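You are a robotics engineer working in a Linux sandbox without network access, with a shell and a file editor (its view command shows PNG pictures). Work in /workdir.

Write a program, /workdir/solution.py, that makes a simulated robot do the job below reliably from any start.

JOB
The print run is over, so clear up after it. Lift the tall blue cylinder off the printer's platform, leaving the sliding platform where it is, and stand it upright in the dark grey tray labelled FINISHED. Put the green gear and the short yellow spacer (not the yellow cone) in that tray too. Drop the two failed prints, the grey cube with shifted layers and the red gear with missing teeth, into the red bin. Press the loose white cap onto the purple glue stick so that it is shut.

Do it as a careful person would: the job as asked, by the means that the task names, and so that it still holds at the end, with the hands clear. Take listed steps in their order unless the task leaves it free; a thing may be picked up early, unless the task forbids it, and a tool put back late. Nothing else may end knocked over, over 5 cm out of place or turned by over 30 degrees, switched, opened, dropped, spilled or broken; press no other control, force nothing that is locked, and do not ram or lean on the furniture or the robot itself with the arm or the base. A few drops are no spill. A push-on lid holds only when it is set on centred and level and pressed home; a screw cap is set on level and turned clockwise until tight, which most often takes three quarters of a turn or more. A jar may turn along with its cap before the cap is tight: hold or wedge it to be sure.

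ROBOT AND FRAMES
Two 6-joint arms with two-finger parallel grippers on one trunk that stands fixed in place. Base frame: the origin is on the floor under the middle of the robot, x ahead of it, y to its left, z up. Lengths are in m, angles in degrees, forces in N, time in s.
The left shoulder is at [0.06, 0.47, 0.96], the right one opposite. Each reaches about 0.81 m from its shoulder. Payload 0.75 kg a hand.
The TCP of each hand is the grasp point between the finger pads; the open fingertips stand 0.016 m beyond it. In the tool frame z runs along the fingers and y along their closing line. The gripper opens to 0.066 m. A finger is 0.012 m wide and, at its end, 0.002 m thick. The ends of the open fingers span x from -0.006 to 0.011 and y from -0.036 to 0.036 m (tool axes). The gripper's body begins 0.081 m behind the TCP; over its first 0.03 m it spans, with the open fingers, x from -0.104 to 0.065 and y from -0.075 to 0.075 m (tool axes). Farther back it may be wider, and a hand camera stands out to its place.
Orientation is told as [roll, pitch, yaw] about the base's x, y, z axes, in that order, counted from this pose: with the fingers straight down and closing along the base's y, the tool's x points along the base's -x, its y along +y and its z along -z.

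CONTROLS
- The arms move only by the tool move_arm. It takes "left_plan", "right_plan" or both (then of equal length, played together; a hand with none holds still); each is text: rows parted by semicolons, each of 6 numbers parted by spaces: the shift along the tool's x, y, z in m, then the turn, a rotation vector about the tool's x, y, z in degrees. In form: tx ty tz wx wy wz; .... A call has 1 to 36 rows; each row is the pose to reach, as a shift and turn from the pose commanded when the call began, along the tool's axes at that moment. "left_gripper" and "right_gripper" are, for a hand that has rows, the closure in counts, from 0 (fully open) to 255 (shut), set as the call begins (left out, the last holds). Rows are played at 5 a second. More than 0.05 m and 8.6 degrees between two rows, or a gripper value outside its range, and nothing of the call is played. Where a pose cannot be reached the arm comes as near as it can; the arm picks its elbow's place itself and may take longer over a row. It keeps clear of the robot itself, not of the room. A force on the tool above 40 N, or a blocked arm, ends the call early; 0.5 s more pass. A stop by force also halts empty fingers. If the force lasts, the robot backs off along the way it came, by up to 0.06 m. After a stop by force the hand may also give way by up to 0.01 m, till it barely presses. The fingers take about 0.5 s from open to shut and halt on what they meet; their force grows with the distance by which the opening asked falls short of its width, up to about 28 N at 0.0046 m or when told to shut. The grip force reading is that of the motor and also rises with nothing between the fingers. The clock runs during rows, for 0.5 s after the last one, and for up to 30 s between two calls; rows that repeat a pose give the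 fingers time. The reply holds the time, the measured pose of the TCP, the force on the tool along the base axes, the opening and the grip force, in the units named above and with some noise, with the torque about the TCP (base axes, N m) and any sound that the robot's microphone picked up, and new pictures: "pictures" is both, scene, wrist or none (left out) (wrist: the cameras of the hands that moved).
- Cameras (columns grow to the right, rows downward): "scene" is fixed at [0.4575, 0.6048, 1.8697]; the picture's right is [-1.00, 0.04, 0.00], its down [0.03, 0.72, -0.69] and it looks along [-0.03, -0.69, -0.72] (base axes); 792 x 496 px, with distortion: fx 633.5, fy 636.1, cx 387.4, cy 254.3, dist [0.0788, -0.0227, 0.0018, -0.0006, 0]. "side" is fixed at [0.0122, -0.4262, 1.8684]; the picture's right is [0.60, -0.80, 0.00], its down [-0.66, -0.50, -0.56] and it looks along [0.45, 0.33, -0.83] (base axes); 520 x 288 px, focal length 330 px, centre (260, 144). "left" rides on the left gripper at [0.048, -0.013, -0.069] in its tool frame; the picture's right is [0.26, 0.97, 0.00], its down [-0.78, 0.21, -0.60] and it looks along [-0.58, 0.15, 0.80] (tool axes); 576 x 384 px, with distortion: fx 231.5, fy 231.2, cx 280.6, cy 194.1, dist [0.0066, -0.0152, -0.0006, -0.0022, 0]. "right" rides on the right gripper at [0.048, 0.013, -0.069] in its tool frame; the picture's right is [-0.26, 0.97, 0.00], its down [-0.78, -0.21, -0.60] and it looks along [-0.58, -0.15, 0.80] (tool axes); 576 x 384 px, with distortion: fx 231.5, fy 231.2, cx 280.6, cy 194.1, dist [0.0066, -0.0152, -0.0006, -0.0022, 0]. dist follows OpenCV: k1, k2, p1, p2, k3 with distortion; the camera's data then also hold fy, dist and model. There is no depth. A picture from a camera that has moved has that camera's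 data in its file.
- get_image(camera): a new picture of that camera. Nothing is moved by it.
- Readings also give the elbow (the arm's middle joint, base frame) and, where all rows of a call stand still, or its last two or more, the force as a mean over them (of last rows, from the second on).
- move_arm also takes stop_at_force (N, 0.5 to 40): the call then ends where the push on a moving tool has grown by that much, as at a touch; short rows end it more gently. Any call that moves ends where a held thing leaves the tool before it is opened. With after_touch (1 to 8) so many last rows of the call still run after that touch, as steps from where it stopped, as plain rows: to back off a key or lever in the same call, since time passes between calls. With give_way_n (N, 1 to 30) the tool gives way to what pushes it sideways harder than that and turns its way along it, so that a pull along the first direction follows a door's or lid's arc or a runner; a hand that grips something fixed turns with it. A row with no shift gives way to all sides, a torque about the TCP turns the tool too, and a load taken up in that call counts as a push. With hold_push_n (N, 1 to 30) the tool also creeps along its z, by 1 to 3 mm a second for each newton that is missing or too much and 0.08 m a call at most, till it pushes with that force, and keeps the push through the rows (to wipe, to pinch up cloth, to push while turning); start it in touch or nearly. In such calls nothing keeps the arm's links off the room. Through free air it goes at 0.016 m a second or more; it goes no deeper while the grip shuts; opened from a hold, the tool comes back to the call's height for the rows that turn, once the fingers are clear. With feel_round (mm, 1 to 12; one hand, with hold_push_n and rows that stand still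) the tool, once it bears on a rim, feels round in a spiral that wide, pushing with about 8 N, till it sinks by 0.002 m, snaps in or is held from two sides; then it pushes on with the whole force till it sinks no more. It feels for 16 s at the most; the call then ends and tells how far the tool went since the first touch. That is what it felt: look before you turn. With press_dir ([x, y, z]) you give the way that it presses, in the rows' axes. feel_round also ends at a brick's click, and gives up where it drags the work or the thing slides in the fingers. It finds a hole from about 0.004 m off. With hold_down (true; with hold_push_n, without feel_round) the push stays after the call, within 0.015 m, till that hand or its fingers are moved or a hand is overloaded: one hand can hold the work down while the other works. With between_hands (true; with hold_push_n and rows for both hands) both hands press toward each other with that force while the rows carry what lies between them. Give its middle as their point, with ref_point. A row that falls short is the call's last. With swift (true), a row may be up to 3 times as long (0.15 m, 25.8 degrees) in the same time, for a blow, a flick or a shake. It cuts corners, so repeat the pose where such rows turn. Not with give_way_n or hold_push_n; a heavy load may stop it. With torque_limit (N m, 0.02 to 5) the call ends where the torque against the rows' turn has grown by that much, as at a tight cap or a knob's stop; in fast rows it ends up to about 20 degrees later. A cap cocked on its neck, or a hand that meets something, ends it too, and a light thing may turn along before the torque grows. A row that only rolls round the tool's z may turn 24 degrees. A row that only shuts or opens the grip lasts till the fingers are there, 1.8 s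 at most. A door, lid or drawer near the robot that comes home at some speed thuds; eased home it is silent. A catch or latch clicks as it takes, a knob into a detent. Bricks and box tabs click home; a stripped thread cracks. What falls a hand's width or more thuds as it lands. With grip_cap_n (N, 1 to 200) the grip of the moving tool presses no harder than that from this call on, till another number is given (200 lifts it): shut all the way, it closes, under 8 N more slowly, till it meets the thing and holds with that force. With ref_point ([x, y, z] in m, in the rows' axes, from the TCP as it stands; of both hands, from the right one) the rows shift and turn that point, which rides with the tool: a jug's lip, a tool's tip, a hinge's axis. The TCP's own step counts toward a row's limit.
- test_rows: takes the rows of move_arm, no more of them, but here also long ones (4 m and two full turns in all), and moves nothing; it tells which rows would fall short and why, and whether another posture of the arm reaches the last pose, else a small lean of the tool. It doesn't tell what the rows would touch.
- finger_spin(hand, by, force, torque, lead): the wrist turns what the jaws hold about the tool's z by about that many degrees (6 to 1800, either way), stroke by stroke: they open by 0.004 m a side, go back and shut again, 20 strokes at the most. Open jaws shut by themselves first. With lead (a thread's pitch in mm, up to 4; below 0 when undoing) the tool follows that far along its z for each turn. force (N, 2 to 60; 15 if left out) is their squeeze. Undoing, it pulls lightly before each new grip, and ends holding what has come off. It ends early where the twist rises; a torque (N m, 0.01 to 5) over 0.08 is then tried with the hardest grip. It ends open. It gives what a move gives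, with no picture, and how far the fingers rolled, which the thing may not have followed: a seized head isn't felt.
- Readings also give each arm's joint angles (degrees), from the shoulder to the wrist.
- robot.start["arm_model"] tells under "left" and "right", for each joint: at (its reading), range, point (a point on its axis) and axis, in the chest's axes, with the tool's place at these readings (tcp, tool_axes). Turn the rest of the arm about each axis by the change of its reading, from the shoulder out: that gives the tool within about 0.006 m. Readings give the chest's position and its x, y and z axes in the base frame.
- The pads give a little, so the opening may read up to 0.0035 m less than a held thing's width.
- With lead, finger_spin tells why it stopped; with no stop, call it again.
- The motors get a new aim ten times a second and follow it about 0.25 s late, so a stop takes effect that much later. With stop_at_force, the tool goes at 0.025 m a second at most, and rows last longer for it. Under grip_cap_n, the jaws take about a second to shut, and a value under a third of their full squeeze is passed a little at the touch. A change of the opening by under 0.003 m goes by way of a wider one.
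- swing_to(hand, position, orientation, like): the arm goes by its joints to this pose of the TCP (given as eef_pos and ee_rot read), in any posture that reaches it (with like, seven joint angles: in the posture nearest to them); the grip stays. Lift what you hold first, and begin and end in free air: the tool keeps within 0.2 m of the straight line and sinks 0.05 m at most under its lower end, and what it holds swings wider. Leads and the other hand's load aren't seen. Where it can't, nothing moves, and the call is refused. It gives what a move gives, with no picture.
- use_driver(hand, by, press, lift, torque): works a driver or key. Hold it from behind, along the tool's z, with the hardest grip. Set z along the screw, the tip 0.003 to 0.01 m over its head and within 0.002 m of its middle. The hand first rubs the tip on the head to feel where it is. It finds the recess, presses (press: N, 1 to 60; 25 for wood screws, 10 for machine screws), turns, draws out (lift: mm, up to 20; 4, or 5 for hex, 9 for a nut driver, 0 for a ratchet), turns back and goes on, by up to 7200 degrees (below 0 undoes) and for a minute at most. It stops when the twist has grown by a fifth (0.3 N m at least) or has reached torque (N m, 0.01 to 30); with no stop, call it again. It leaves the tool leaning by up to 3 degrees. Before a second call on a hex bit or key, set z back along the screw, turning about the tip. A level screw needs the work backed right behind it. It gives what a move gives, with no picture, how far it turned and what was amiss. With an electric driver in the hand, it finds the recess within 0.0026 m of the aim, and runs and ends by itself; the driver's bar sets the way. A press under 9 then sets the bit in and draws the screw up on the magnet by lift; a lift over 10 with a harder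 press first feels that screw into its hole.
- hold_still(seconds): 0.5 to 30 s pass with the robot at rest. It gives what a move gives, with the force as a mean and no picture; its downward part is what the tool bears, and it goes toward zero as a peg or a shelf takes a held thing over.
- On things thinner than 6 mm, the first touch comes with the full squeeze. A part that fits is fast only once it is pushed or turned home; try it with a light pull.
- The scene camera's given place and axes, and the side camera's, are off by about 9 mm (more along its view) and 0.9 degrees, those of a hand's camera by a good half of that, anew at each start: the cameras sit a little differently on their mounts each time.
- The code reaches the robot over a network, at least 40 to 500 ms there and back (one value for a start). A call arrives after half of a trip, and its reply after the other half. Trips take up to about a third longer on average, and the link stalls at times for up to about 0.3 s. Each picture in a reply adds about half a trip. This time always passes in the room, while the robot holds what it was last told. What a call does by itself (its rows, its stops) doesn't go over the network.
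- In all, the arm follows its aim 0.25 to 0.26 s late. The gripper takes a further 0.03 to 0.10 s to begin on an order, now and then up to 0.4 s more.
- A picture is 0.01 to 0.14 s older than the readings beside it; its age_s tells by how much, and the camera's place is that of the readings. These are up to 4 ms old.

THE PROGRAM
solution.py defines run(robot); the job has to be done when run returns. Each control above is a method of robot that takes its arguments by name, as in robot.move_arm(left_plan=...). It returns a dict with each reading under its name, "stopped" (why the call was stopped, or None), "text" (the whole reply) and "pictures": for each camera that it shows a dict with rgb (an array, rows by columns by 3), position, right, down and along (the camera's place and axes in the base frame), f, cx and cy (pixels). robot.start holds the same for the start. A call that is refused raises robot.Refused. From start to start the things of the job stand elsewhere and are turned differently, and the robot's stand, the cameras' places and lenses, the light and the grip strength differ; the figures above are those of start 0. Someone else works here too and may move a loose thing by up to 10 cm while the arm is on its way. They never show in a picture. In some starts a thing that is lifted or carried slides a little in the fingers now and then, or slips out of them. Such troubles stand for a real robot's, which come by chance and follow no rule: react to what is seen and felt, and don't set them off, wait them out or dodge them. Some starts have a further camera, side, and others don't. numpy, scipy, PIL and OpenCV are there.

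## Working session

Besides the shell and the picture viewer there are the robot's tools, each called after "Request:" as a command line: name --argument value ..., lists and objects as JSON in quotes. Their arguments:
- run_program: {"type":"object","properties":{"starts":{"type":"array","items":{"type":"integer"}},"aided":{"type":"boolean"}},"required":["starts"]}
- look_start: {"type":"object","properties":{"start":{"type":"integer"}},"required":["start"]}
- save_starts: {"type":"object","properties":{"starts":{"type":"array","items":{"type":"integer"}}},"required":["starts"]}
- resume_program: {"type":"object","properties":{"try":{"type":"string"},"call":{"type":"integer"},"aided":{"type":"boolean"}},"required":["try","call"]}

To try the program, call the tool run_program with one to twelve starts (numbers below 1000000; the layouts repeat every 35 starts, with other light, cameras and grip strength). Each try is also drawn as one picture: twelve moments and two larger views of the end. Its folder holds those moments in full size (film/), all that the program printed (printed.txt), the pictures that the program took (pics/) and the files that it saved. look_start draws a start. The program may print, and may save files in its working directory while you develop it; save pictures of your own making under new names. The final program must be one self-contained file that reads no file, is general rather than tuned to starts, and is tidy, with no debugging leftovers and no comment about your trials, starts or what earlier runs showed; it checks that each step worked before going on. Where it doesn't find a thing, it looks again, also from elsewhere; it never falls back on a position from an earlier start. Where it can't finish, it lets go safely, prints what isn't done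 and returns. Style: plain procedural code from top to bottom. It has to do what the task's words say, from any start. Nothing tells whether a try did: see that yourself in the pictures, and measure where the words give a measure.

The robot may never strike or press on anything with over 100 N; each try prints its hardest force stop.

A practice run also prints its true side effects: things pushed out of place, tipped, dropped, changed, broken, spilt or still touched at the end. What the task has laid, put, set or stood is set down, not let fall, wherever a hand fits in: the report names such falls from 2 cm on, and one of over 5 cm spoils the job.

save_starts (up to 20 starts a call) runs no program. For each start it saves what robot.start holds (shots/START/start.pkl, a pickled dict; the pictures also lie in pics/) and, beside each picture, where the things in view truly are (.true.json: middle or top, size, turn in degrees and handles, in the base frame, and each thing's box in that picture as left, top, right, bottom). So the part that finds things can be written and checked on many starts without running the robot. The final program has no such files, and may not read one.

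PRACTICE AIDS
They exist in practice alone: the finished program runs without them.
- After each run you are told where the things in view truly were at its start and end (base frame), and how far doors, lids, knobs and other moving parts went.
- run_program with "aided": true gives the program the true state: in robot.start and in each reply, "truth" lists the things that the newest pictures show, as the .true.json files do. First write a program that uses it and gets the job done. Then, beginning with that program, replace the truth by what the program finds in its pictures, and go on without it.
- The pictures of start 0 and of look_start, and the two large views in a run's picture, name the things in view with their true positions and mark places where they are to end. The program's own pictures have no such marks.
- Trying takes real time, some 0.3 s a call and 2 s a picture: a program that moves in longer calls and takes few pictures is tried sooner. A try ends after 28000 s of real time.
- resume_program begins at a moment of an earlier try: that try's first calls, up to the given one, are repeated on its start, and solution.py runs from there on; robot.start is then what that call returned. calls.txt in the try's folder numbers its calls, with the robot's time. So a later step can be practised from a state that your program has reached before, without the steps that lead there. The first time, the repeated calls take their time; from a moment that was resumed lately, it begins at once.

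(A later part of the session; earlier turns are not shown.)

```bash
cd /workdir && cat src/e_world.py
```

```text
# ---------------------------------------------------------------- keeping track of the room

# Where each arm, fixed camera and thing has its values in the filter. An arm has six steady errors of
# its readings and six passing ones, which fade as it moves on; the others have a shift and a turn.
SLOTS = {"left": slice(0, 12), "right": slice(12, 24)}
SLOTS.update({name: slice(24 + 6 * k, 30 + 6 * k) for k, name in enumerate(["scene", "side", *SHAPES])})
STEADY = np.array([1.5, 1.0, 1.5, 3.0, 2.2, 1.5])
PASSING = np.array([0.15, 0.15, 0.2, 0.3, 0.25, 0.2])
WORK_AREA = np.array([[0.2, -0.68], [0.74, 0.56]])
PRINTER_AREA = np.array([[0.5, -0.55], [0.88, 0.1]])


def fade(cell, side, travel):
    keep, slot, spread = np.exp(-travel / 30), slice(SLOTS[side].start + 6, SLOTS[side].stop), cell["spread"]
    cell["errors"][slot] *= keep
    spread[slot] *= keep
    spread[:, slot] *= keep
    spread[slot, slot] += (1 - keep ** 2) * np.diag(PASSING ** 2)


def finger_corners(gap):
    """For each finger, in the tool frame: a point up its outer edge, its two tip corners, a point up its inner edge."""
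    half = np.array([[0.0143, 0.0138, -0.0135], [0.0083, 0.0007, 0.0165], [-0.0018, 0.0004, 0.0158], [-0.0119, 0.003, -0.0142]])
    return np.array([(half + [0, gap / 2, 0]) * [1, sign, 1] for sign in (1, -1)])


def find_mount(pictures, side):
    """Where a hand's camera truly sits in the tool frame, from the outline of the dark, open fingers."""
    s = SIDE[side]
    axes = np.array([[0.256 * s, 0.9667, 0], [-0.7757, 0.2054 * s, -0.5967], [-0.5769, 0.1528 * s, 0.8024]])
    position = np.array([0.0478, -0.01265 * s, -0.069])
    grey = cv2.GaussianBlur(np.float32([picture["rgb"] for picture in pictures]).mean((0, 3)), (0, 0), 0.7)
    ends = finger_corners(FULL_GAP)
    along = np.repeat(np.diff(ends, axis=1).reshape(6, 3), 8, axis=0)
    points = np.repeat(ends[:, :3].reshape(6, 3), 8, axis=0) + np.tile(np.linspace(0.15, 0.85, 8), 6)[:, None] * along

    def camera(error):
        return dict(lens(pictures[0]), position=position + error[:3], axes=axes @ turn(error[3:]).T)

    def rise(uv, normal, width):
        return sample(grey, uv + width * normal) - sample(grey, uv - width * normal)

    error = np.zeros(6)
    tangents = project(camera(error), points + 1e-3 * along) - project(camera(error), points)
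    normals = tangents[:, ::-1] * [1, -1] * np.repeat([-1, 1], 24)[:, None] / np.linalg.norm(tangents, axis=1)[:, None]
    shifts = grid(*[np.arange(-0.015, 0.0151, 0.001)] * 3)
    uv = project(camera(error), points - shifts[:, None])
    dark = sample(grey, uv - 2.5 * normals)
    error[:3] = shifts[np.clip(rise(uv, normals, 2.5) / (dark + 20), -1, 1).sum(1).argmax()]
    prior = np.diag(1 / np.array([0.005] * 3 + [0.35] * 3) ** 2)
    for reach in (5, 4, 3, 2, 2):
        uv, steps = project(camera(error), points), np.arange(-reach, reach + 0.01, 0.1)
        slope = rise(uv[:, None] + steps[:, None] * normals[:, None], normals[:, None], 0.8)
        offset = steps[slope.argmax(1)]
        weight = 4 * (slope.max(1) > 10) * (np.abs(offset) < reach - 0.05) / (1 + (3 * offset / reach) ** 2)
        rows = np.array([((project(camera(error + nudge), points) - uv) * normals).sum(1) / nudge.sum()
                         for nudge in np.diag([1e-5] * 3 + [1e-2] * 3)]).T
        error += np.linalg.solve(rows.T @ (rows * weight[:, None]) + prior, rows.T @ (weight * offset) - prior @ error)
    return camera(error)


def aimed(cell, view):
    """The view with its camera where the filter now puts it, and how the filter's errors move that camera."""
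    camera, slopes = view["camera"], np.zeros((6, len(cell["errors"])))
    if camera in SIDE:
        tool, mount = tool_pose(cell, camera), cell[camera]["mount"]
        slopes[:, SLOTS[camera]] = np.tile(tool["slopes"], 2)
        position, axes, pivot = placed(tool, mount["position"]), mount["axes"] @ tool["turn"].T, tool["at"]
    else:
        error, given = cell["errors"][SLOTS[camera]], view["given"]
        slopes[:, SLOTS[camera]] = np.eye(6)
        position = pivot = given["position"] + error[:3]
        axes = np.array([given["right"], given["down"], given["along"]]) @ turn(error[3:]).T
    return dict(view, position=position, axes=axes, pivot=pivot, slopes=slopes)


def make_view(cell, camera, picture):
    """A picture with its camera, white-balanced on the table top, with the hand's own fingers left out."""
    rgb = picture["rgb"].astype(np.float32)
    view = aimed(cell, dict(lens(picture), camera=camera, given=picture, maps={}))
    view["open"] = np.pad(np.ones(np.subtract(rgb.shape[:2], 4), np.float32), 2)
    if camera in SIDE:
        ends = finger_corners(cell[camera]["gap"])
        fingers = [np.vstack([f[1:3], f[1] + 1.9 * (f[0] - f[1]), f[2] + 2.2 * (f[3] - f[2]), [-0.02, 0.1 * sign, -0.05]])
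                   for f, sign in zip(ends, (1, -1))]
        view = masked(view, [placed(tool_pose(cell, camera), finger) for finger in fingers])
    white = table_white(view, rgb, cell["white"].get(camera, np.float32([200, 183, 163])))
    cell["white"][camera] = white
    view["image"] = cv2.GaussianBlur(rgb / white, (0, 0), 0.7)
    view["hsv"] = cv2.cvtColor(view["image"], cv2.COLOR_RGB2HSV)
    return view


def sight_slopes(view, thing):
    """How the filter's errors change where a view shows a thing."""
    carry = np.eye(6)
    carry[:3, 3:] = np.radians(np.cross(np.eye(3), thing["at"] - view["pivot"]).T)
    slopes = -carry @ view["slopes"]
    slopes[:, SLOTS[thing["name"]]] += np.eye(6)
    return slopes


def absorb(cell, view, fit):
    """Updates the filter with a fit, unless the two disagree."""
    thing, ray = cell["things"][fit["name"]], middle(fit) - view["position"]
    big = "walls" in SHAPES[fit["name"]]
    floor = np.diag([(0.002 if big else 0.0004) ** 2 + 0.003 ** 2 * ray @ ray] * 3 + [1 if big else 6] * 3)
    floor[:3, :3] += 0.015 ** 2 * np.outer(ray, ray)
    slopes = sight_slopes(view, fit)
    miss = np.r_[fit["at"] - thing["at"], turn_vector(fit["turn"] @ thing["turn"].T)] + fit["free"]
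    weights = np.linalg.inv(slopes @ cell["spread"] @ slopes.T + fit["doubt"] + floor)
    if miss @ weights @ miss > 22:
        return False
    gain = cell["spread"] @ slopes.T @ weights
    change = gain @ miss
    cell["errors"] += change
    spread = cell["spread"] - gain @ slopes @ cell["spread"]
    cell["spread"] = (spread + spread.T) / 2
    for name, other in cell["things"].items():
        cell["things"][name] = nudged(other, change[SLOTS[name]])
    thing = cell["things"][fit["name"]]
    thing["trust"] = max(thing["trust"], fit["sure"] * min(1, pixel_radius(view, fit) / 20))
    return True


def resting_level(cell, name, at):
    """Height of what lies under a place: the table, the floor of the tray or bin, or the printer's platform."""
    if "walls" not in SHAPES[name]:
        if any(box in cell["things"] and within(cell["things"][box], at) for box in ("tray", "bin")):
            return TABLE + 0.004
    return PLATFORM if name == "cylinder" and at[2] > TABLE + 0.06 else TABLE


def believe(cell, thing, doubt=0.1):
    """Starts to track a thing anew, standing upright at about this pose."""
    name, slot = thing["name"], SLOTS[thing["name"]]
    at = np.r_[thing["at"][:2], resting_level(cell, name, thing["at"])]
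    cell["things"][name] = dict(name=name, at=at, turn=rz(bearing(thing["turn"][:, 0])), trust=0.0)
    cell["spread"][slot] = cell["spread"][:, slot] = 0
    cell["spread"][slot, slot] = np.diag(np.array([doubt, doubt, 0.0005 if at[2] == TABLE else 0.001, 0.3, 0.3, 30]) ** 2)


def adopt(cell, view, fit):
    """Takes a fit as a thing's new place, unless its height, size or lean rule that out."""
    before = dict(cell["things"]), cell["spread"].copy()
    believe(cell, fit)
    if absorb(cell, view, fit):
        return True
    cell["things"], cell["spread"] = before
    return False


def prism_corners(row):
    x, y, yaw, length, width, corner, low, high = row
    return placed(dict(at=np.array([x, y, 0]), turn=rz(yaw)), slab(2 * length, 2 * width, [low, high], corner))


def unhidden(cell, view, thing):
    """The view without the well-known things that may stand in front of this one."""
    screens, centre = [], middle(thing)
    for name, other in cell["things"].items():
        if name != thing["name"] and other["trust"] > 0.3:
            rows = prisms(other)
            now, nearer = prism_distances([centre, centre + 0.01 * (view["position"] - centre)], rows)
            big = "walls" in SHAPES[thing["name"]] and "walls" not in SHAPES[name]
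            screens += [prism_corners(row) for row, hides in zip(rows, nearer < now) if hides or big]
    return masked(view, screens)


def slack_in(cell, view, thing):
    """How far a fit may stray from the place and lean expected in this view."""
    if view["camera"] not in SIDE:
        return np.array([0.05, 0.05, 0.001, 0.3, 0.3, 10])
    slopes = sight_slopes(view, thing)
    slopes[:, SLOTS[thing["name"]]] = 0
    spread = np.sqrt(np.diag(slopes @ cell["spread"] @ slopes.T))
    return np.r_[0.05, 0.05, 0.003 + spread[2], 1 + spread[3:5], 10]


def candidates(cell, view, name, area, level, most=5):
    """Fits of a thing at its likeliest places in a rectangle, best first."""
    others = [other for other in cell["things"].values() if other["name"] != name]
    plain = SHAPES[name]["parts"][0][0] not in COLOURS
    bare = masked(view, [corners(other) for other in others if other["name"] == "bin" or
                         (plain and other["name"] in ("tray", "stick", "cylinder"))])
    fits = []
    for at in seeds(bare, name, *area, level)[:most]:
        start = dict(name=name, at=at, turn=np.eye(3))
        if showing(view, start) > 0.2:
            yaws = SHAPES[name].get("yaws", [0])
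            fits.append(fit_from(unhidden(cell, view, start), start, slack_in(cell, view, start), yaws))
    return sorted(fits, key=lambda fit: -fit["sure"])


def track(cell, view, name, wanted=False):
    """Looks for one thing in a view, first where it is thought to be. True if the view shows it."""
    thing = cell["things"].get(name)
    area, level = (PRINTER_AREA, PLATFORM) if name == "cylinder" else (WORK_AREA, TABLE)
    if thing:
        clear = unhidden(cell, view, thing)
        in_sight = showing(clear, thing) > 0.3 and pixel_radius(view, thing) > 5
        if in_sight:
            yaws = (0, 90, 180, 270) if name == "cube" and thing["trust"] < 0.7 else (0,)
            fit = fit_from(clear, thing, slack_in(cell, view, thing), yaws)
            if thing["trust"] > 0.5 and fit["support"] > 0.65:
                fit["sure"] = max(fit["sure"], 0.5)
            if fit["sure"] > 0.45 and absorb(cell, view, fit) or fit["sure"] > 0.6 and adopt(cell, view, fit):
                return True
        if not (wanted or in_sight or thing["trust"] < 0.3):
            return False
        if thing["trust"] > 0.3:
            area, level = np.clip(thing["at"][:2] + [[-0.15], [0.15]], [0.15, -0.75], [0.9, 0.65]), thing["at"][2]
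    for fit in candidates(cell, view, name, area, level):
        near = thing and np.linalg.norm(fit["at"] - thing["at"]) < 0.15
        better = fit["sure"] * min(1, pixel_radius(view, fit) / 20) > (thing["trust"] if thing else 0)
        if fit["sure"] > 0.45 and near and absorb(cell, view, fit):
            return True
        if fit["sure"] > (0.6 if thing else 0.4) and (near or better) and adopt(cell, view, fit):
            return True
    return False


def held_pose(cell, side):
    """The pose in the room of what a hand holds."""
    tool, load = tool_pose(cell, side), cell[side]["load"]
    return dict(load, at=placed(tool, load["at"]), turn=tool["turn"] @ load["turn"])


def measure_load(cell, side, view):
    """Fits what the hand holds, in the tool frame, since it may have slid in the fingers."""
    load = cell[side]["load"]
    view = dict(view, position=cell[side]["mount"]["position"], axes=cell[side]["mount"]["axes"])
    slack = np.array([0.005, 0.001, 0.005, 2, 8, 2])
    fit = refine(view, vote(view, load, slack)[1], slack, load)
    if fit["support"] > 0.5:
        cell[side]["load"] = dict(name=load["name"], at=fit["at"], turn=fit["turn"])
    return fit["support"] > 0.5


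def observe(cell, camera, picture, wanted=None):
    """Brings the filter up to date with one picture. Returns the names of the things that it shows."""
    view, shown = make_view(cell, camera, picture), set()
    held = [cell[side]["load"]["name"] for side in SIDE if cell[side]["load"]]
    if camera in SIDE and cell[camera]["load"]:
        if measure_load(cell, camera, view):
            shown.add(cell[camera]["load"]["name"])
        view = masked(view, [corners(held_pose(cell, camera))])
    for name in SHAPES:
        if name not in held + cell["binned"] and track(cell, aimed(cell, view), name, name == wanted):
            shown.add(name)
    return shown


def look(cell, side, wanted=None):
    """Takes a picture with a hand's camera from where it is."""
    reply = play(cell, side, [cell[side]["aim"]], pictures="wrist")
    picture = reply["pictures"].get(side) or cell["robot"].get_image(camera=side)["pictures"][side]
    arm = cell[side]
    if len(arm["album"]) < 4 and arm["gap"] > FULL_GAP - 0.0004:
        arm["album"].append(picture)
        arm["mount"] = find_mount(arm["album"], side)
    return observe(cell, side, picture, wanted)


def set_up(robot):
    """The state of the whole job, with what the first pictures show."""
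    start = robot.start
    size = max(slot.stop for slot in SLOTS.values())
    cell = dict(robot=robot, things={}, binned=[], white={}, errors=np.zeros(size), spread=np.zeros((size, size)),
                fixed=[camera for camera in ("scene", "side") if camera in start["pictures"]])
    for side in SIDE:
        cell["spread"][SLOTS[side], SLOTS[side]] = np.diag(np.r_[STEADY, PASSING] ** 2)
        album = [start["pictures"][side]]
        cell[side] = dict(load=None, ways=np.zeros(6, int), learnt=np.zeros((2, 6)), album=album, mount=find_mount(album, side))
    read(cell, start)
    for camera in cell["fixed"]:
        along = np.r_[start["pictures"][camera]["along"], 0, 0, 0]
        cell["spread"][SLOTS[camera], SLOTS[camera]] = np.diag([0.012 ** 2] * 3 + [1.2] * 3) + 0.02 ** 2 * np.outer(along, along)
        observe(cell, camera, start["pictures"][camera])
    return cell
```

```bash
cd /workdir && cat src/f_plan.py
```

```text
# ---------------------------------------------------------------- choosing poses and routes

PINCH = np.array([0.003, 0.0, 0.008])
ENOUGH_ROOM = 0.014
STAND_OFF = 0.065
HOVER = 0.05


def backed(tool, distance):
    return dict(tool, at=tool["at"] - distance * tool["turn"][:, 2])


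def raised(tool, height):
    return dict(tool, at=tool["at"] + height * UP)


def hand_balls(gap, load=None):
    """The hand and its load as balls in the tool frame: x, y, z, radius, and 1 where it may touch the table."""
    rail = grid([-0.009, 0.009], np.linspace(-0.062, 0.062, 9), [-0.087])
    mount = grid(np.linspace(-0.093, -0.035, 5), [-0.012, 0.012], [-0.1, -0.117])
    camera = grid([0.03, 0.05], [-0.013, 0.013], [-0.075])
    balls = [[*point, 0.015, 0] for point in np.r_[rail, mount, camera]]
    balls += [[0, 0, -back, 0.038, 0] for back in np.arange(0.11, 0.24, 0.03)]
    for back in (0, 0.006, 0.013, 0.021, 0.03, 0.04, 0.05, 0.062, 0.074, 0.086):
        xs = np.clip([-0.004 - 0.3 * back, 0.009 + 0.22 * back], -0.023, 0.023)
        section = grid(xs, gap / 2 + np.array([0, min(0.003 + 0.44 * back, 0.024)]), [0.016 - back])
        balls += [[x, sign * y, z, 0, 1] for x, y, z in section for sign in (-1, 1)]
    if load:
        balls += [[*point, 0, 1] for point in corners(load)[::3]]
    return np.array(balls)


def obstacles(cell, without=()):
    """All that the hand must keep off, as prisms."""
    held = [cell[side]["load"]["name"] for side in SIDE if cell[side]["load"]]
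    x, y = cell["printer"]
    rows = [[x + 0.02, y, 0, 0.115, 0.11, 0, TABLE, PLATFORM], [x + 0.24, y + 0.05, 0, 0.2, 0.26, 0, TABLE, 1.6]]
    for name, thing in cell["things"].items():
        if name not in without and name not in held:
            rows += prisms(thing)
    return np.array(rows)


def room(tools, balls, rows):
    """For each tool pose, the least distance from the hand to an obstacle or the table."""
    points = np.array([placed(tool, balls[:, :3]) for tool in tools])
    rows = rows[prism_distances([tool["at"] for tool in tools], rows).min(0) < 0.26]
    over_table = points[..., 2] - TABLE + balls[:, 4] * 2 * ENOUGH_ROOM
    free = np.minimum(prism_distances(points, rows).min(-1, initial=1), over_table)
    return (free - balls[:, 3]).min(1)


def best_option(side, options, balls, rows, enough=ENOUGH_ROOM):
    """Of (cost, tool poses) options, the reachable one with the most room in millimetres less its cost."""
    best = dict(merit=-np.inf, room=-np.inf, tool=None)
    for cost, tools in sorted(options, key=lambda option: option[0]):
        if 1000 * enough - cost <= best["merit"]:
            break
        postures = [posture(side, tool) for tool in tools]
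        if any(angles is None for angles in postures):
            continue
        free = min(room(tools, balls, rows).min(), enough)
        awkward = 0 if tilt_of(tools[0]) > FLAT else 0.3 * max(0, 25 - min(angles[4] for angles in postures))
        if 1000 * free - cost - awkward > best["merit"]:
            best = dict(merit=1000 * free - cost - awkward, room=free, tool=tools[0])
    return best


def opening(name):
    return min(FULL_GAP, SHAPES[name]["width"] + 0.028)


def yaws_toward(side, point, tilt):
    """Yaws to try at a place, each with its cost. A flat hand stays in line with its arm."""
    turns = [0] if tilt > FLAT else range(-90, 91, 15)
    return [(bearing(point - shoulder(side)) + by, abs(by) / 30) for by in turns]


def loyalty(tool, earlier):
    """A cost for straying from a pose that was chosen before."""
    if earlier is None:
        return 0
    return min(4, 150 * np.linalg.norm(tool["at"] - earlier["at"]) + 10 * np.linalg.norm(tool["turn"] - earlier["turn"]))


def choose_grip(cell, side, thing, tilt, earlier=None):
    """The best pose to take a thing with, for one arm and tilt."""
    name, options = thing["name"], []
    tips = 0.0025 + 0.008 * np.cos(np.radians(tilt)) + 0.007 * np.sin(np.radians(tilt))
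    point = thing["at"] + UP * max(SHAPES[name]["hold"], tips)
    yaws = yaws_toward(side, point, tilt)
    if name == "cube":
        ahead, faces = bearing(point - shoulder(side)), bearing(thing["turn"][:, 0])
        turns = [((faces + 90 * k + skew - ahead + 180) % 360 - 180, 4 * (k % 2) + abs(skew) / 3)
                 for k in range(4) for skew in (-30, -15, 0, 15, 30)]
        yaws = [(ahead + by, abs(by) / 30 + cost) for by, cost in turns if abs(by) < 125]
    for yaw, cost in yaws:
        tool = dict(at=point - hand_axes(yaw, tilt) @ PINCH, turn=hand_axes(yaw, tilt))
        options.append((cost + loyalty(tool, earlier), [tool, backed(tool, 0.03), backed(tool, STAND_OFF), raised(tool, 0.02)]))
    rows = obstacles(cell, [name])
    return best_option(side, options, hand_balls(opening(name)), rows)


def as_load(tool, thing):
    """A thing's pose in the tool frame once the fingers have centred it."""
    return dict(name=thing["name"], at=relative(tool, thing["at"]) - [0, relative(tool, placed(
        thing, UP * SHAPES[thing["name"]]["hold"]))[1], 0], turn=tool["turn"].T @ thing["turn"])


def upright_at(load, point, axes):
    """The tool pose, near these axes, that stands the load upright on a point."""
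    axis = axes @ load["turn"][:, 2]
    across = np.cross(axis, UP)
    axes = turn(across / max(np.linalg.norm(across), 1e-9) * np.degrees(np.arccos(np.clip(axis[2], -1, 1)))) @ axes
    return dict(at=point - axes @ load["at"], turn=axes)


def goal_spots(cell, name):
    """Places for a thing's foot at its goal, each with a cost."""
    if name == "cap":
        return [(placed(cell["things"]["stick"], UP * SEATED), 0)]
    box = cell["things"][GOALS[name]]
    length, width, wall = SHAPES[box["name"]]["walls"]
    half = np.array([length, width]) - wall - SHAPES[name]["radius"] - 0.011
    if box["name"] == "tray":
        spots = grid(np.linspace(-half[0], half[0], 7), np.linspace(-half[1], half[1], 13), [0.004])
        costs = 120 * np.linalg.norm(spots[:, :2] - LIKED_SPOTS[name], axis=1)
    else:
        spots = grid(np.linspace(-0.9, 0.9, 5) * half[0], np.linspace(-0.8, 0.8, 3) * half[1], np.arange(0.03, 0.14, 0.015))
        costs = 30 * np.linalg.norm(spots[:, :2] - LIKED_SPOTS[name], axis=1) + 90 * spots[:, 2]
    return list(zip(placed(box, spots), costs))


def choose_release(cell, side, load, tilt, earlier=None):
    """The best pose to let go of a load at its goal. Only what is dropped may be held at another tilt."""
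    name, options = load["name"], []
    dropped = GOALS[name] == "bin"
    for point, cost in goal_spots(cell, name):
        for new_tilt in range(0, 51, 10) if dropped else [tilt]:
            for yaw, turn_cost in yaws_toward(side, point, new_tilt)[::2 if dropped else 1]:
                axes = hand_axes(yaw, new_tilt)
                if dropped:
                    tool = dict(at=point + 0.012 * UP - axes @ middle(load), turn=axes)
                else:
                    tool = upright_at(load, point, axes)
                above = raised(tool, 0.025 if name == "cap" else HOVER)
                options.append((cost + turn_cost + loyalty(tool, earlier), [tool, above]))
    rows = obstacles(cell, [GOALS[name]] if name == "cap" else [])
    return best_option(side, options, hand_balls(SHAPES[name]["width"] + 0.009, load), rows, 0.01)


def choose_transfer(cell, name):
    """The arm, tilt and grip that suit both taking a thing and leaving it at its goal, or None."""
    thing, plans = cell["things"][name], []
    for side in SIDE:
        for tilt, cost in TILTS.get(name, TILTS["others"]).items():
            grip = choose_grip(cell, side, thing, tilt)
            if grip["room"] > 0.001:
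                plans.append(dict(grip, side=side, tilt=tilt, merit=grip["merit"] - cost))
    best = None
    for plan in sorted(plans, key=lambda plan: -plan["merit"]):
        if best and plan["merit"] + 8 < best["merit"]:
            break
        release = choose_release(cell, plan["side"], as_load(plan["tool"], thing), plan["tilt"])
        if release["room"] > 0.002 and (not best or plan["merit"] + release["merit"] > best["merit"]):
            best = dict(plan, merit=plan["merit"] + release["merit"])
    return best


def lifted(cell, side, angles, height):
    """Joint readings with the tool raised to a height, drawn in as far as the arm's reach needs."""
    tool = chain(side, angles + offsets(cell, side))
    if tool["at"][2] >= height:
        return angles
    wrist = tool["joints"][3] - shoulder(side) + (height - tool["at"][2]) * UP
    wrist[2] = min(wrist[2], 0.46)
    wrist[:2] *= min(1, np.sqrt(0.59 ** 2 - wrist[2] ** 2) / np.linalg.norm(wrist[:2]))
    return angles_for(cell, side, dict(tool, at=tool["at"] + shoulder(side) + wrist - tool["joints"][3]), angles)


def travel(cell, side, goal):
    """Takes the hand to a pose by the lowest route that keeps clear of everything."""
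    arm, end = cell[side], angles_for(cell, side, goal)
    if end is None:
        return False
    balls, rows, routes = hand_balls(arm["gap"], arm["load"]), obstacles(cell), []
    for height in (0, 1.04, 1.09, 1.14, 1.19, 1.24, 1.29):
        route = [arm["angles"], lifted(cell, side, arm["angles"], height), lifted(cell, side, end, height), end]
        steps = np.concatenate([np.linspace(a, b, int(np.abs(b - a).max() / 3) + 2) for a, b in zip(route, route[1:])])
        tools = [chain(side, angles + offsets(cell, side)) for angles in steps]
        free = room(tools, balls, rows)
        near = [free[k] - 0.003 + 0.1 * np.linalg.norm([tool["at"] - tools[k]["at"] for tool in tools], axis=1) for k in (0, -1)]
        routes.append(((free - np.minimum(np.minimum(*near), 0.03)).min(), route))
        if routes[-1][0] >= 0:
            break
    route = max(routes, key=lambda option: option[0])[1]
    return follow(cell, side, route[1:], 0.025 if arm["load"] else 0.035)


def choose_viewpoint(cell, side, point, distance, turned=0):
    """A pose from which a hand's camera has a clear view of a place."""
    rows, options = obstacles(cell), []
    for tilt in range(-10, 56, 10):
        for yaw, _ in yaws_toward(side, point, tilt)[2:-2]:
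            tool = backed(dict(at=point, turn=hand_axes(yaw, tilt)), distance)
            sight = np.linspace(placed(tool, cell[side]["mount"]["position"]), point, 30)[:-6]
            blocked = prism_distances(sight, rows).min() < 0.012
            cost = abs(yaw - bearing(point - shoulder(side)) - turned) / 15 + abs(tilt - 5) / 8 + 15 * blocked
            options.append((cost, [tool]))
    return best_option(side, options, hand_balls(FULL_GAP), rows, 0.03)
```

```bash
cd /workdir && cat src/g_job.py exp/cap1.py exp/tail.py
```

```text
# ---------------------------------------------------------------- the job

GOALS = {"cylinder": "tray", "green gear": "tray", "spacer": "tray", "cube": "bin", "red gear": "bin", "cap": "stick"}
LIKED_SPOTS = {"cylinder": (0.021, 0.051), "green gear": (-0.024, -0.017), "spacer": (0.034, -0.045),
               "cube": (-0.04, -0.04), "red gear": (-0.08, 0.0)}
TILTS = {"cylinder": {60: 0, 65: 0.3, 70: 0.6, 75: 1, 80: 2}, "cap": {20: 0.5, 28: 0, 36: 0.5, 44: 1.5, 51: 3},
         "others": {0: 1, 10: 0.5, 20: 0, 30: 0.5, 40: 1.5, 49: 3}}
SEATED = 0.067


def rest_pose(side):
    return dict(at=np.array([0.29, 0.47 * SIDE[side], 1.17]), turn=hand_axes(0, 8))


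def park(cell, side):
    if np.linalg.norm(tool_pose(cell, side)["at"] - rest_pose(side)["at"]) > 0.06:
        travel(cell, side, rest_pose(side))


def take_turn(cell, side):
    """Gets the other arm out of this one's way."""
    park(cell, "left" if side == "right" else "right")


def survey(cell):
    """Sweeps both hand cameras over the table from a safe height."""
    for side, stations in (("left", [(0.28, 0.42, 5), (0.3, 0.24, 12)]),
                           ("right", [(0.28, -0.45, 8), (0.3, -0.28, 12), (0.3, -0.1, 20)])):
        swing(cell, side, posture(side, rest_pose(side)))
        for x, y, tilt in stations:
            at = np.array([x, y, 1.17])
            station = dict(at=at, turn=hand_axes(bearing(at - shoulder(side)) / 2, tilt))
            follow(cell, side, [angles_for(cell, side, station)])
            look(cell, side)
        follow(cell, side, [angles_for(cell, side, rest_pose(side))]) if side == "left" else None


def inspect(cell, name, point, distance=0.15, turned=0):
    """Looks at a place with the better placed free hand. True if the thing shows there."""
    views = {side: choose_viewpoint(cell, side, point, distance, turned) for side in SIDE if not cell[side]["load"]}
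    side = max(views, key=lambda side: views[side]["merit"] + 4 * (side == cell["busy"]))
    if views[side]["room"] < 0.012:
        return False
    cell["busy"] = side
    take_turn(cell, side)
    if cell[side]["gap"] < 0.06:
        set_gap(cell, side, FULL_GAP)
    travel(cell, side, views[side]["tool"])
    return name in look(cell, side, name)


def search(cell, name):
    """Looks for a thing: where it was last, then where the fixed cameras hint, then all over the table."""
    last = cell["things"].get(name)
    if last and (inspect(cell, name, middle(last)) or inspect(cell, name, middle(last), 0.22, 30)):
        return True
    cell["things"].pop(name, None)
    for side in SIDE:
        park(cell, side)
    area, level = (PRINTER_AREA, PLATFORM) if name == "cylinder" else (WORK_AREA, TABLE)
    hints = []
    for camera in cell["fixed"]:
        view = make_view(cell, camera, cell["robot"].get_image(camera=camera)["pictures"][camera])
        hints += [fit for fit in candidates(cell, view, name, area, level, 8) if fit["sure"] > 0.25]
    places = [middle(fit) for fit in sorted(hints, key=lambda fit: -fit["sure"])[:3]]
    places += [np.array([x, y, TABLE]) for y in (0.05, 0.25, -0.15, -0.35, 0.45, -0.55) for x in (0.36, 0.56)]
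    for place in places:
        if inspect(cell, name, place, 0.2) and inspect(cell, name, middle(cell["things"][name])):
            return True
        cell["things"].pop(name, None)
    return False


def holds(cell, side, name):
    """Whether the fingers stand as far apart as they should on this thing."""
    return -0.009 < cell[side]["gap"] - SHAPES[name]["width"] < 0.007


def reach_for(cell, name):
    """Brings an open hand round a thing, looking on the way. Returns the plan, or None if that failed."""
    for _ in range(4):
        plan = choose_transfer(cell, name)
        if not plan:
            return None
        side = cell["busy"] = plan["side"]
        take_turn(cell, side)
        if abs(cell[side]["gap"] - opening(name)) > 0.003:
            set_gap(cell, side, opening(name))
        if not travel(cell, side, backed(plan["tool"], STAND_OFF)):
            continue
        for distance in (0.028, 0):
            if name not in look(cell, side, name):
                slide(cell, side, backed(plan["tool"], STAND_OFF))
                return None
            grip = choose_grip(cell, side, cell["things"][name], plan["tilt"], plan["tool"])
            if grip["room"] < 0.001 or np.linalg.norm(grip["tool"]["at"] - plan["tool"]["at"]) > 0.02 or \
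                    np.linalg.norm(turn_vector(grip["tool"]["turn"] @ plan["tool"]["turn"].T)) > 10:
                break
            plan["tool"] = grip["tool"]
            if not slide(cell, side, backed(plan["tool"], distance), None if distance else 0.002):
                break
        else:
            return plan
        slide(cell, side, backed(plan["tool"], STAND_OFF))
    return None


def pick(cell, name):
    """Takes a thing and lifts it. Returns the plan that it was taken by, or None."""
    plan = reach_for(cell, name)
    if not plan:
        return None
    side = plan["side"]
    set_gap(cell, side, 0)
    tool = tool_pose(cell, side)
    if not holds(cell, side, name):
        set_gap(cell, side, opening(name))
        slide(cell, side, backed(tool, STAND_OFF))
        return None
    cell[side]["load"] = as_load(tool, cell["things"][name])
    slide(cell, side, raised(tool, 0.02))
    slide(cell, side, backed(raised(tool, 0.035), 0.02))
    look(cell, side)
    return plan if still_held(cell, side) else None


def still_held(cell, side):
    """Checks the grip; if the load is gone, notes where to look for it."""
    name = cell[side]["load"]["name"]
    if holds(cell, side, name):
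        return True
    believe(cell, held_pose(cell, side))
    cell[side]["load"] = None
    return False


def let_go(cell, side):
    """Opens the fingers and draws the hand away."""
    thing, tool = held_pose(cell, side), tool_pose(cell, side)
    believe(cell, thing, 0.004)
    set_gap(cell, side, SHAPES[thing["name"]]["width"] + 0.009)
    cell[side]["load"] = None
    if tilt_of(tool) > FLAT:
        slide(cell, side, backed(raised(tool, 0.005), 0.05))
    else:
        slide(cell, side, raised(tool, 0.04))
        slide(cell, side, backed(raised(tool, 0.04), 0.03))


def bring_over(cell, plan, height):
    """Carries the load to above its goal and looks. Returns the pose to let go at, or None."""
    side, release = plan["side"], None
    for _ in range(5):
        before, release = release, choose_release(cell, side, cell[side]["load"], plan["tilt"], release and release["tool"])
        if release["room"] < 0.002:
            return None
        if before and np.linalg.norm(release["tool"]["at"] - before["tool"]["at"]) < 0.012:
            return release["tool"]
        travel(cell, side, raised(release["tool"], height))
        if not still_held(cell, side):
            return None
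        look(cell, side, GOALS[cell[side]["load"]["name"]])
        if not still_held(cell, side):
            return None
    return None


def deliver(cell, name):
    """One try at taking a thing to the tray or the bin."""
    plan = pick(cell, name)
    if not plan:
        return
    side = plan["side"]
    tool = bring_over(cell, plan, HOVER)
    if tool:
        slide(cell, side, raised(tool, 0.012))
        slide(cell, side, raised(tool, -0.003), learn=False)
    if cell[side]["load"] and still_held(cell, side):
        if tool and GOALS[name] == "bin":
            cell["binned"].append(name)
        let_go(cell, side)


def is_done(cell, name):
    if name in cell["binned"]:
        return True
    thing, goal = cell["things"].get(name), cell["things"].get(GOALS[name])
    return bool(thing and goal and within(goal, thing["at"]))


def run(robot):
    cell = set_up(robot)
    survey(cell)
    cell["busy"] = "right"
    cell["printer"] = cell["things"]["cylinder"]["at"][:2]
    for name in GOALS:
        for _ in range(3):
            if name not in cell["things"] and not search(cell, name):
                break
            if name == "cap":
                press_cap(cell)
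                break
            deliver(cell, name)
            if name in cell["binned"] or search(cell, name) and is_done(cell, name):
                break
    for side in SIDE:
        park(cell, side)


def press_cap(cell):
    plan = pick(cell, "cap")
    if not plan:
        return
    side = plan["side"]
    tool = bring_over(cell, plan, 0.045)
    for height in (0.03, 0.023, 0.022):
        slide(cell, side, raised(tool, height), 0.001)
        look(cell, side, "stick")
        tool = upright_at(cell[side]["load"], placed(cell["things"]["stick"], UP * SEATED), tool["turn"])
        print('   rel', (held_pose(cell,side)['at']-cell['things']['stick']['at'])*1000, (_D['truth']['cap']-_D['truth']['stick'])*1000+[0,0,42.5-14])
    for height in (0.016, 0.01, 0.004, 0, -0.005, -0.01, -0.016, -0.024):
        slide(cell, side, raised(tool, height), learn=height > 0.012)
        look(cell, side)
        print('   rel', (held_pose(cell,side)['at']-cell['things']['stick']['at'])*1000, (_D['truth']['cap']-_D['truth']['stick'])*1000+[0,0,42.5-14])
    slide(cell, side, tool, learn=False)
    let_go(cell, side)
    look(cell, side)


# ---- development harness
import pickle as _pk, time as _time, traceback as _tb, sys as _sys
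np.set_printoptions(suppress=True,linewidth=220,precision=1)
_N={'cylinder':'cylinder','finished tray':'tray','cube with shifted layers':'cube','reject bin':'bin','gear with missing teeth':'red gear','gear':'green gear','spacer':'spacer','glue stick':'stick','glue stick cap':'cap'}
_D=dict(log=[],truth={},cell=None,depth=0,views=[])
def _truth(r):
    seen=set()
    for t in r.get('truth') or []:
        k=_N.get(t['name'])
        if k and 'centre' in t and k not in seen:
            c=np.array(t['centre']);old=_D['truth'].get(k)
            if old is not None and k in('cube','red gear','green gear') and abs(t['size'][2]-_D['size'+k])>.0005 and len([u for u in r['truth'] if u['name']==t['name']])==1 and np.linalg.norm(c-old)>.11: continue
            seen.add(k);_D['truth'][k]=c;_D.setdefault('size'+k,t['size'][2])
def _p(*a): print('%3d'%len(_D['log']),' '*_D['depth'],*a)
class _Robot:
    def __init__(s,r): s.r=r;s.start=r.start;s.Refused=r.Refused;_D['log'].append(('start',{},r.start));_truth(r.start)
    def __getattr__(s,n):
        def f(**k):
            try: r=getattr(s.r,n)(**k)
            except s.Refused as e: _p('REFUSED',n,e);_D['log'].append((n,k,dict(refused=str(e))));raise
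            _D['log'].append((n,k,r));_truth(r)
            extra=[l for l in r['text'].split('\n') if not l.startswith(('left_','right_','left joints','right joints','clock','chest','picture','truth')) and l.strip()]
            if r.get('stopped') or extra: _p('!!',r.get('stopped'),'|',' / '.join(extra)[:260])
            return r
        return f
def _wrap(name,after,before=None):
    g=globals();f=g[name]
    def w(*a,**k):
        if before: before(*a,**k)
        _D['depth']+=1
        try: r=f(*a,**k)
        finally: _D['depth']-=1
        if after: after(r,*a,**k)
        return r
    g[name]=w
def _err(cell,k):
    t=cell['things'].get(k)
    for s in SIDE:
        if cell[s]['load'] and cell[s]['load']['name']==k: t=held_pose(cell,s)
    return (middle(t)-_D['truth'][k])*1000 if t and k in _D['truth'] else ''
def _obs(r,cell,cam,pic,wanted=None):
    _D['cell']=cell
    _p('see',cam,'want',wanted,('OK' if wanted in r else 'MISSING') if wanted else '',_err(cell,wanted),sorted(x[:3] for x in r),('load %s %s lean %.1f'%(cell[cam]['load']['at']*1000,_err(cell,cell[cam]['load']['name']),lean(held_pose(cell,cam))) if cam in SIDE and cell[cam]['load'] else ''))
    _D['views'].append(dict(call=len(_D['log'])-1,cam=cam,shown=r,state=_pk.dumps({k:({a:b for a,b in v.items() if a!='album'} if k in SIDE else v) for k,v in cell.items() if k not in('robot',)})))
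def _slide(r,cell,side,goal,tol=None,**k):
    t=tool_pose(cell,side);_p('slide',r,'to',goal['at']*1000,'miss',(t['at']-goal['at'])*1000,turn_vector(t['turn']@goal['turn'].T),'F',cell[side]['force'])
def _travel(r,cell,side,goal):
    t=tool_pose(cell,side);_p('travel',side,r,'to',goal['at']*1000,'tilt %.0f'%tilt_of(goal),'miss',(t['at']-goal['at'])*1000,'q',cell[side]['angles'].round())
_wrap('observe',_obs);_wrap('slide',_slide);_wrap('travel',_travel)
_wrap('set_gap',lambda r,cell,side,g:_p('gap %.1f -> %.1f'%(g*1000,cell[side]['gap']*1000)))
_wrap('adopt',lambda r,cell,view,fit:r and _p('adopt',view['camera'],fit['name'],fit['at']*1000,'%.2f'%fit['sure'],_err(cell,fit['name'])))
_wrap('choose_transfer',lambda r,cell,name,*a:_p('plan',name,r and (r['side'],r['tilt'],round(r['room']*1000))))
_wrap('survey',lambda r,cell:_p('surveyed',{k:str(_err(cell,k)) for k in cell['things']},offsets(cell,'left'),offsets(cell,'right')))
for _n in ('search','deliver'): _wrap(_n,lambda r,cell,name,_n=_n:_p(_n,name,'->',r),lambda cell,name,_n=_n:_p('==',_n,name))
_run=run
def run(robot):
    t0=_time.process_time()
    try: _run(_Robot(robot))
    except Exception: _tb.print_exc(file=_sys.stdout);raise
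    finally:
        _p('cpu %.0f'%(_time.process_time()-t0),'pictures',sum(len(r.get('pictures',{})) for _,_,r in _D['log']))
        for _,_,r in _D['log']:
            for p in r.get('pictures',{}).values(): p['rgb']=cv2.imencode('.png',p['rgb'])[1]
        _pk.dump((_D['log'],_D['views']),open('log.pkl','wb'))
```

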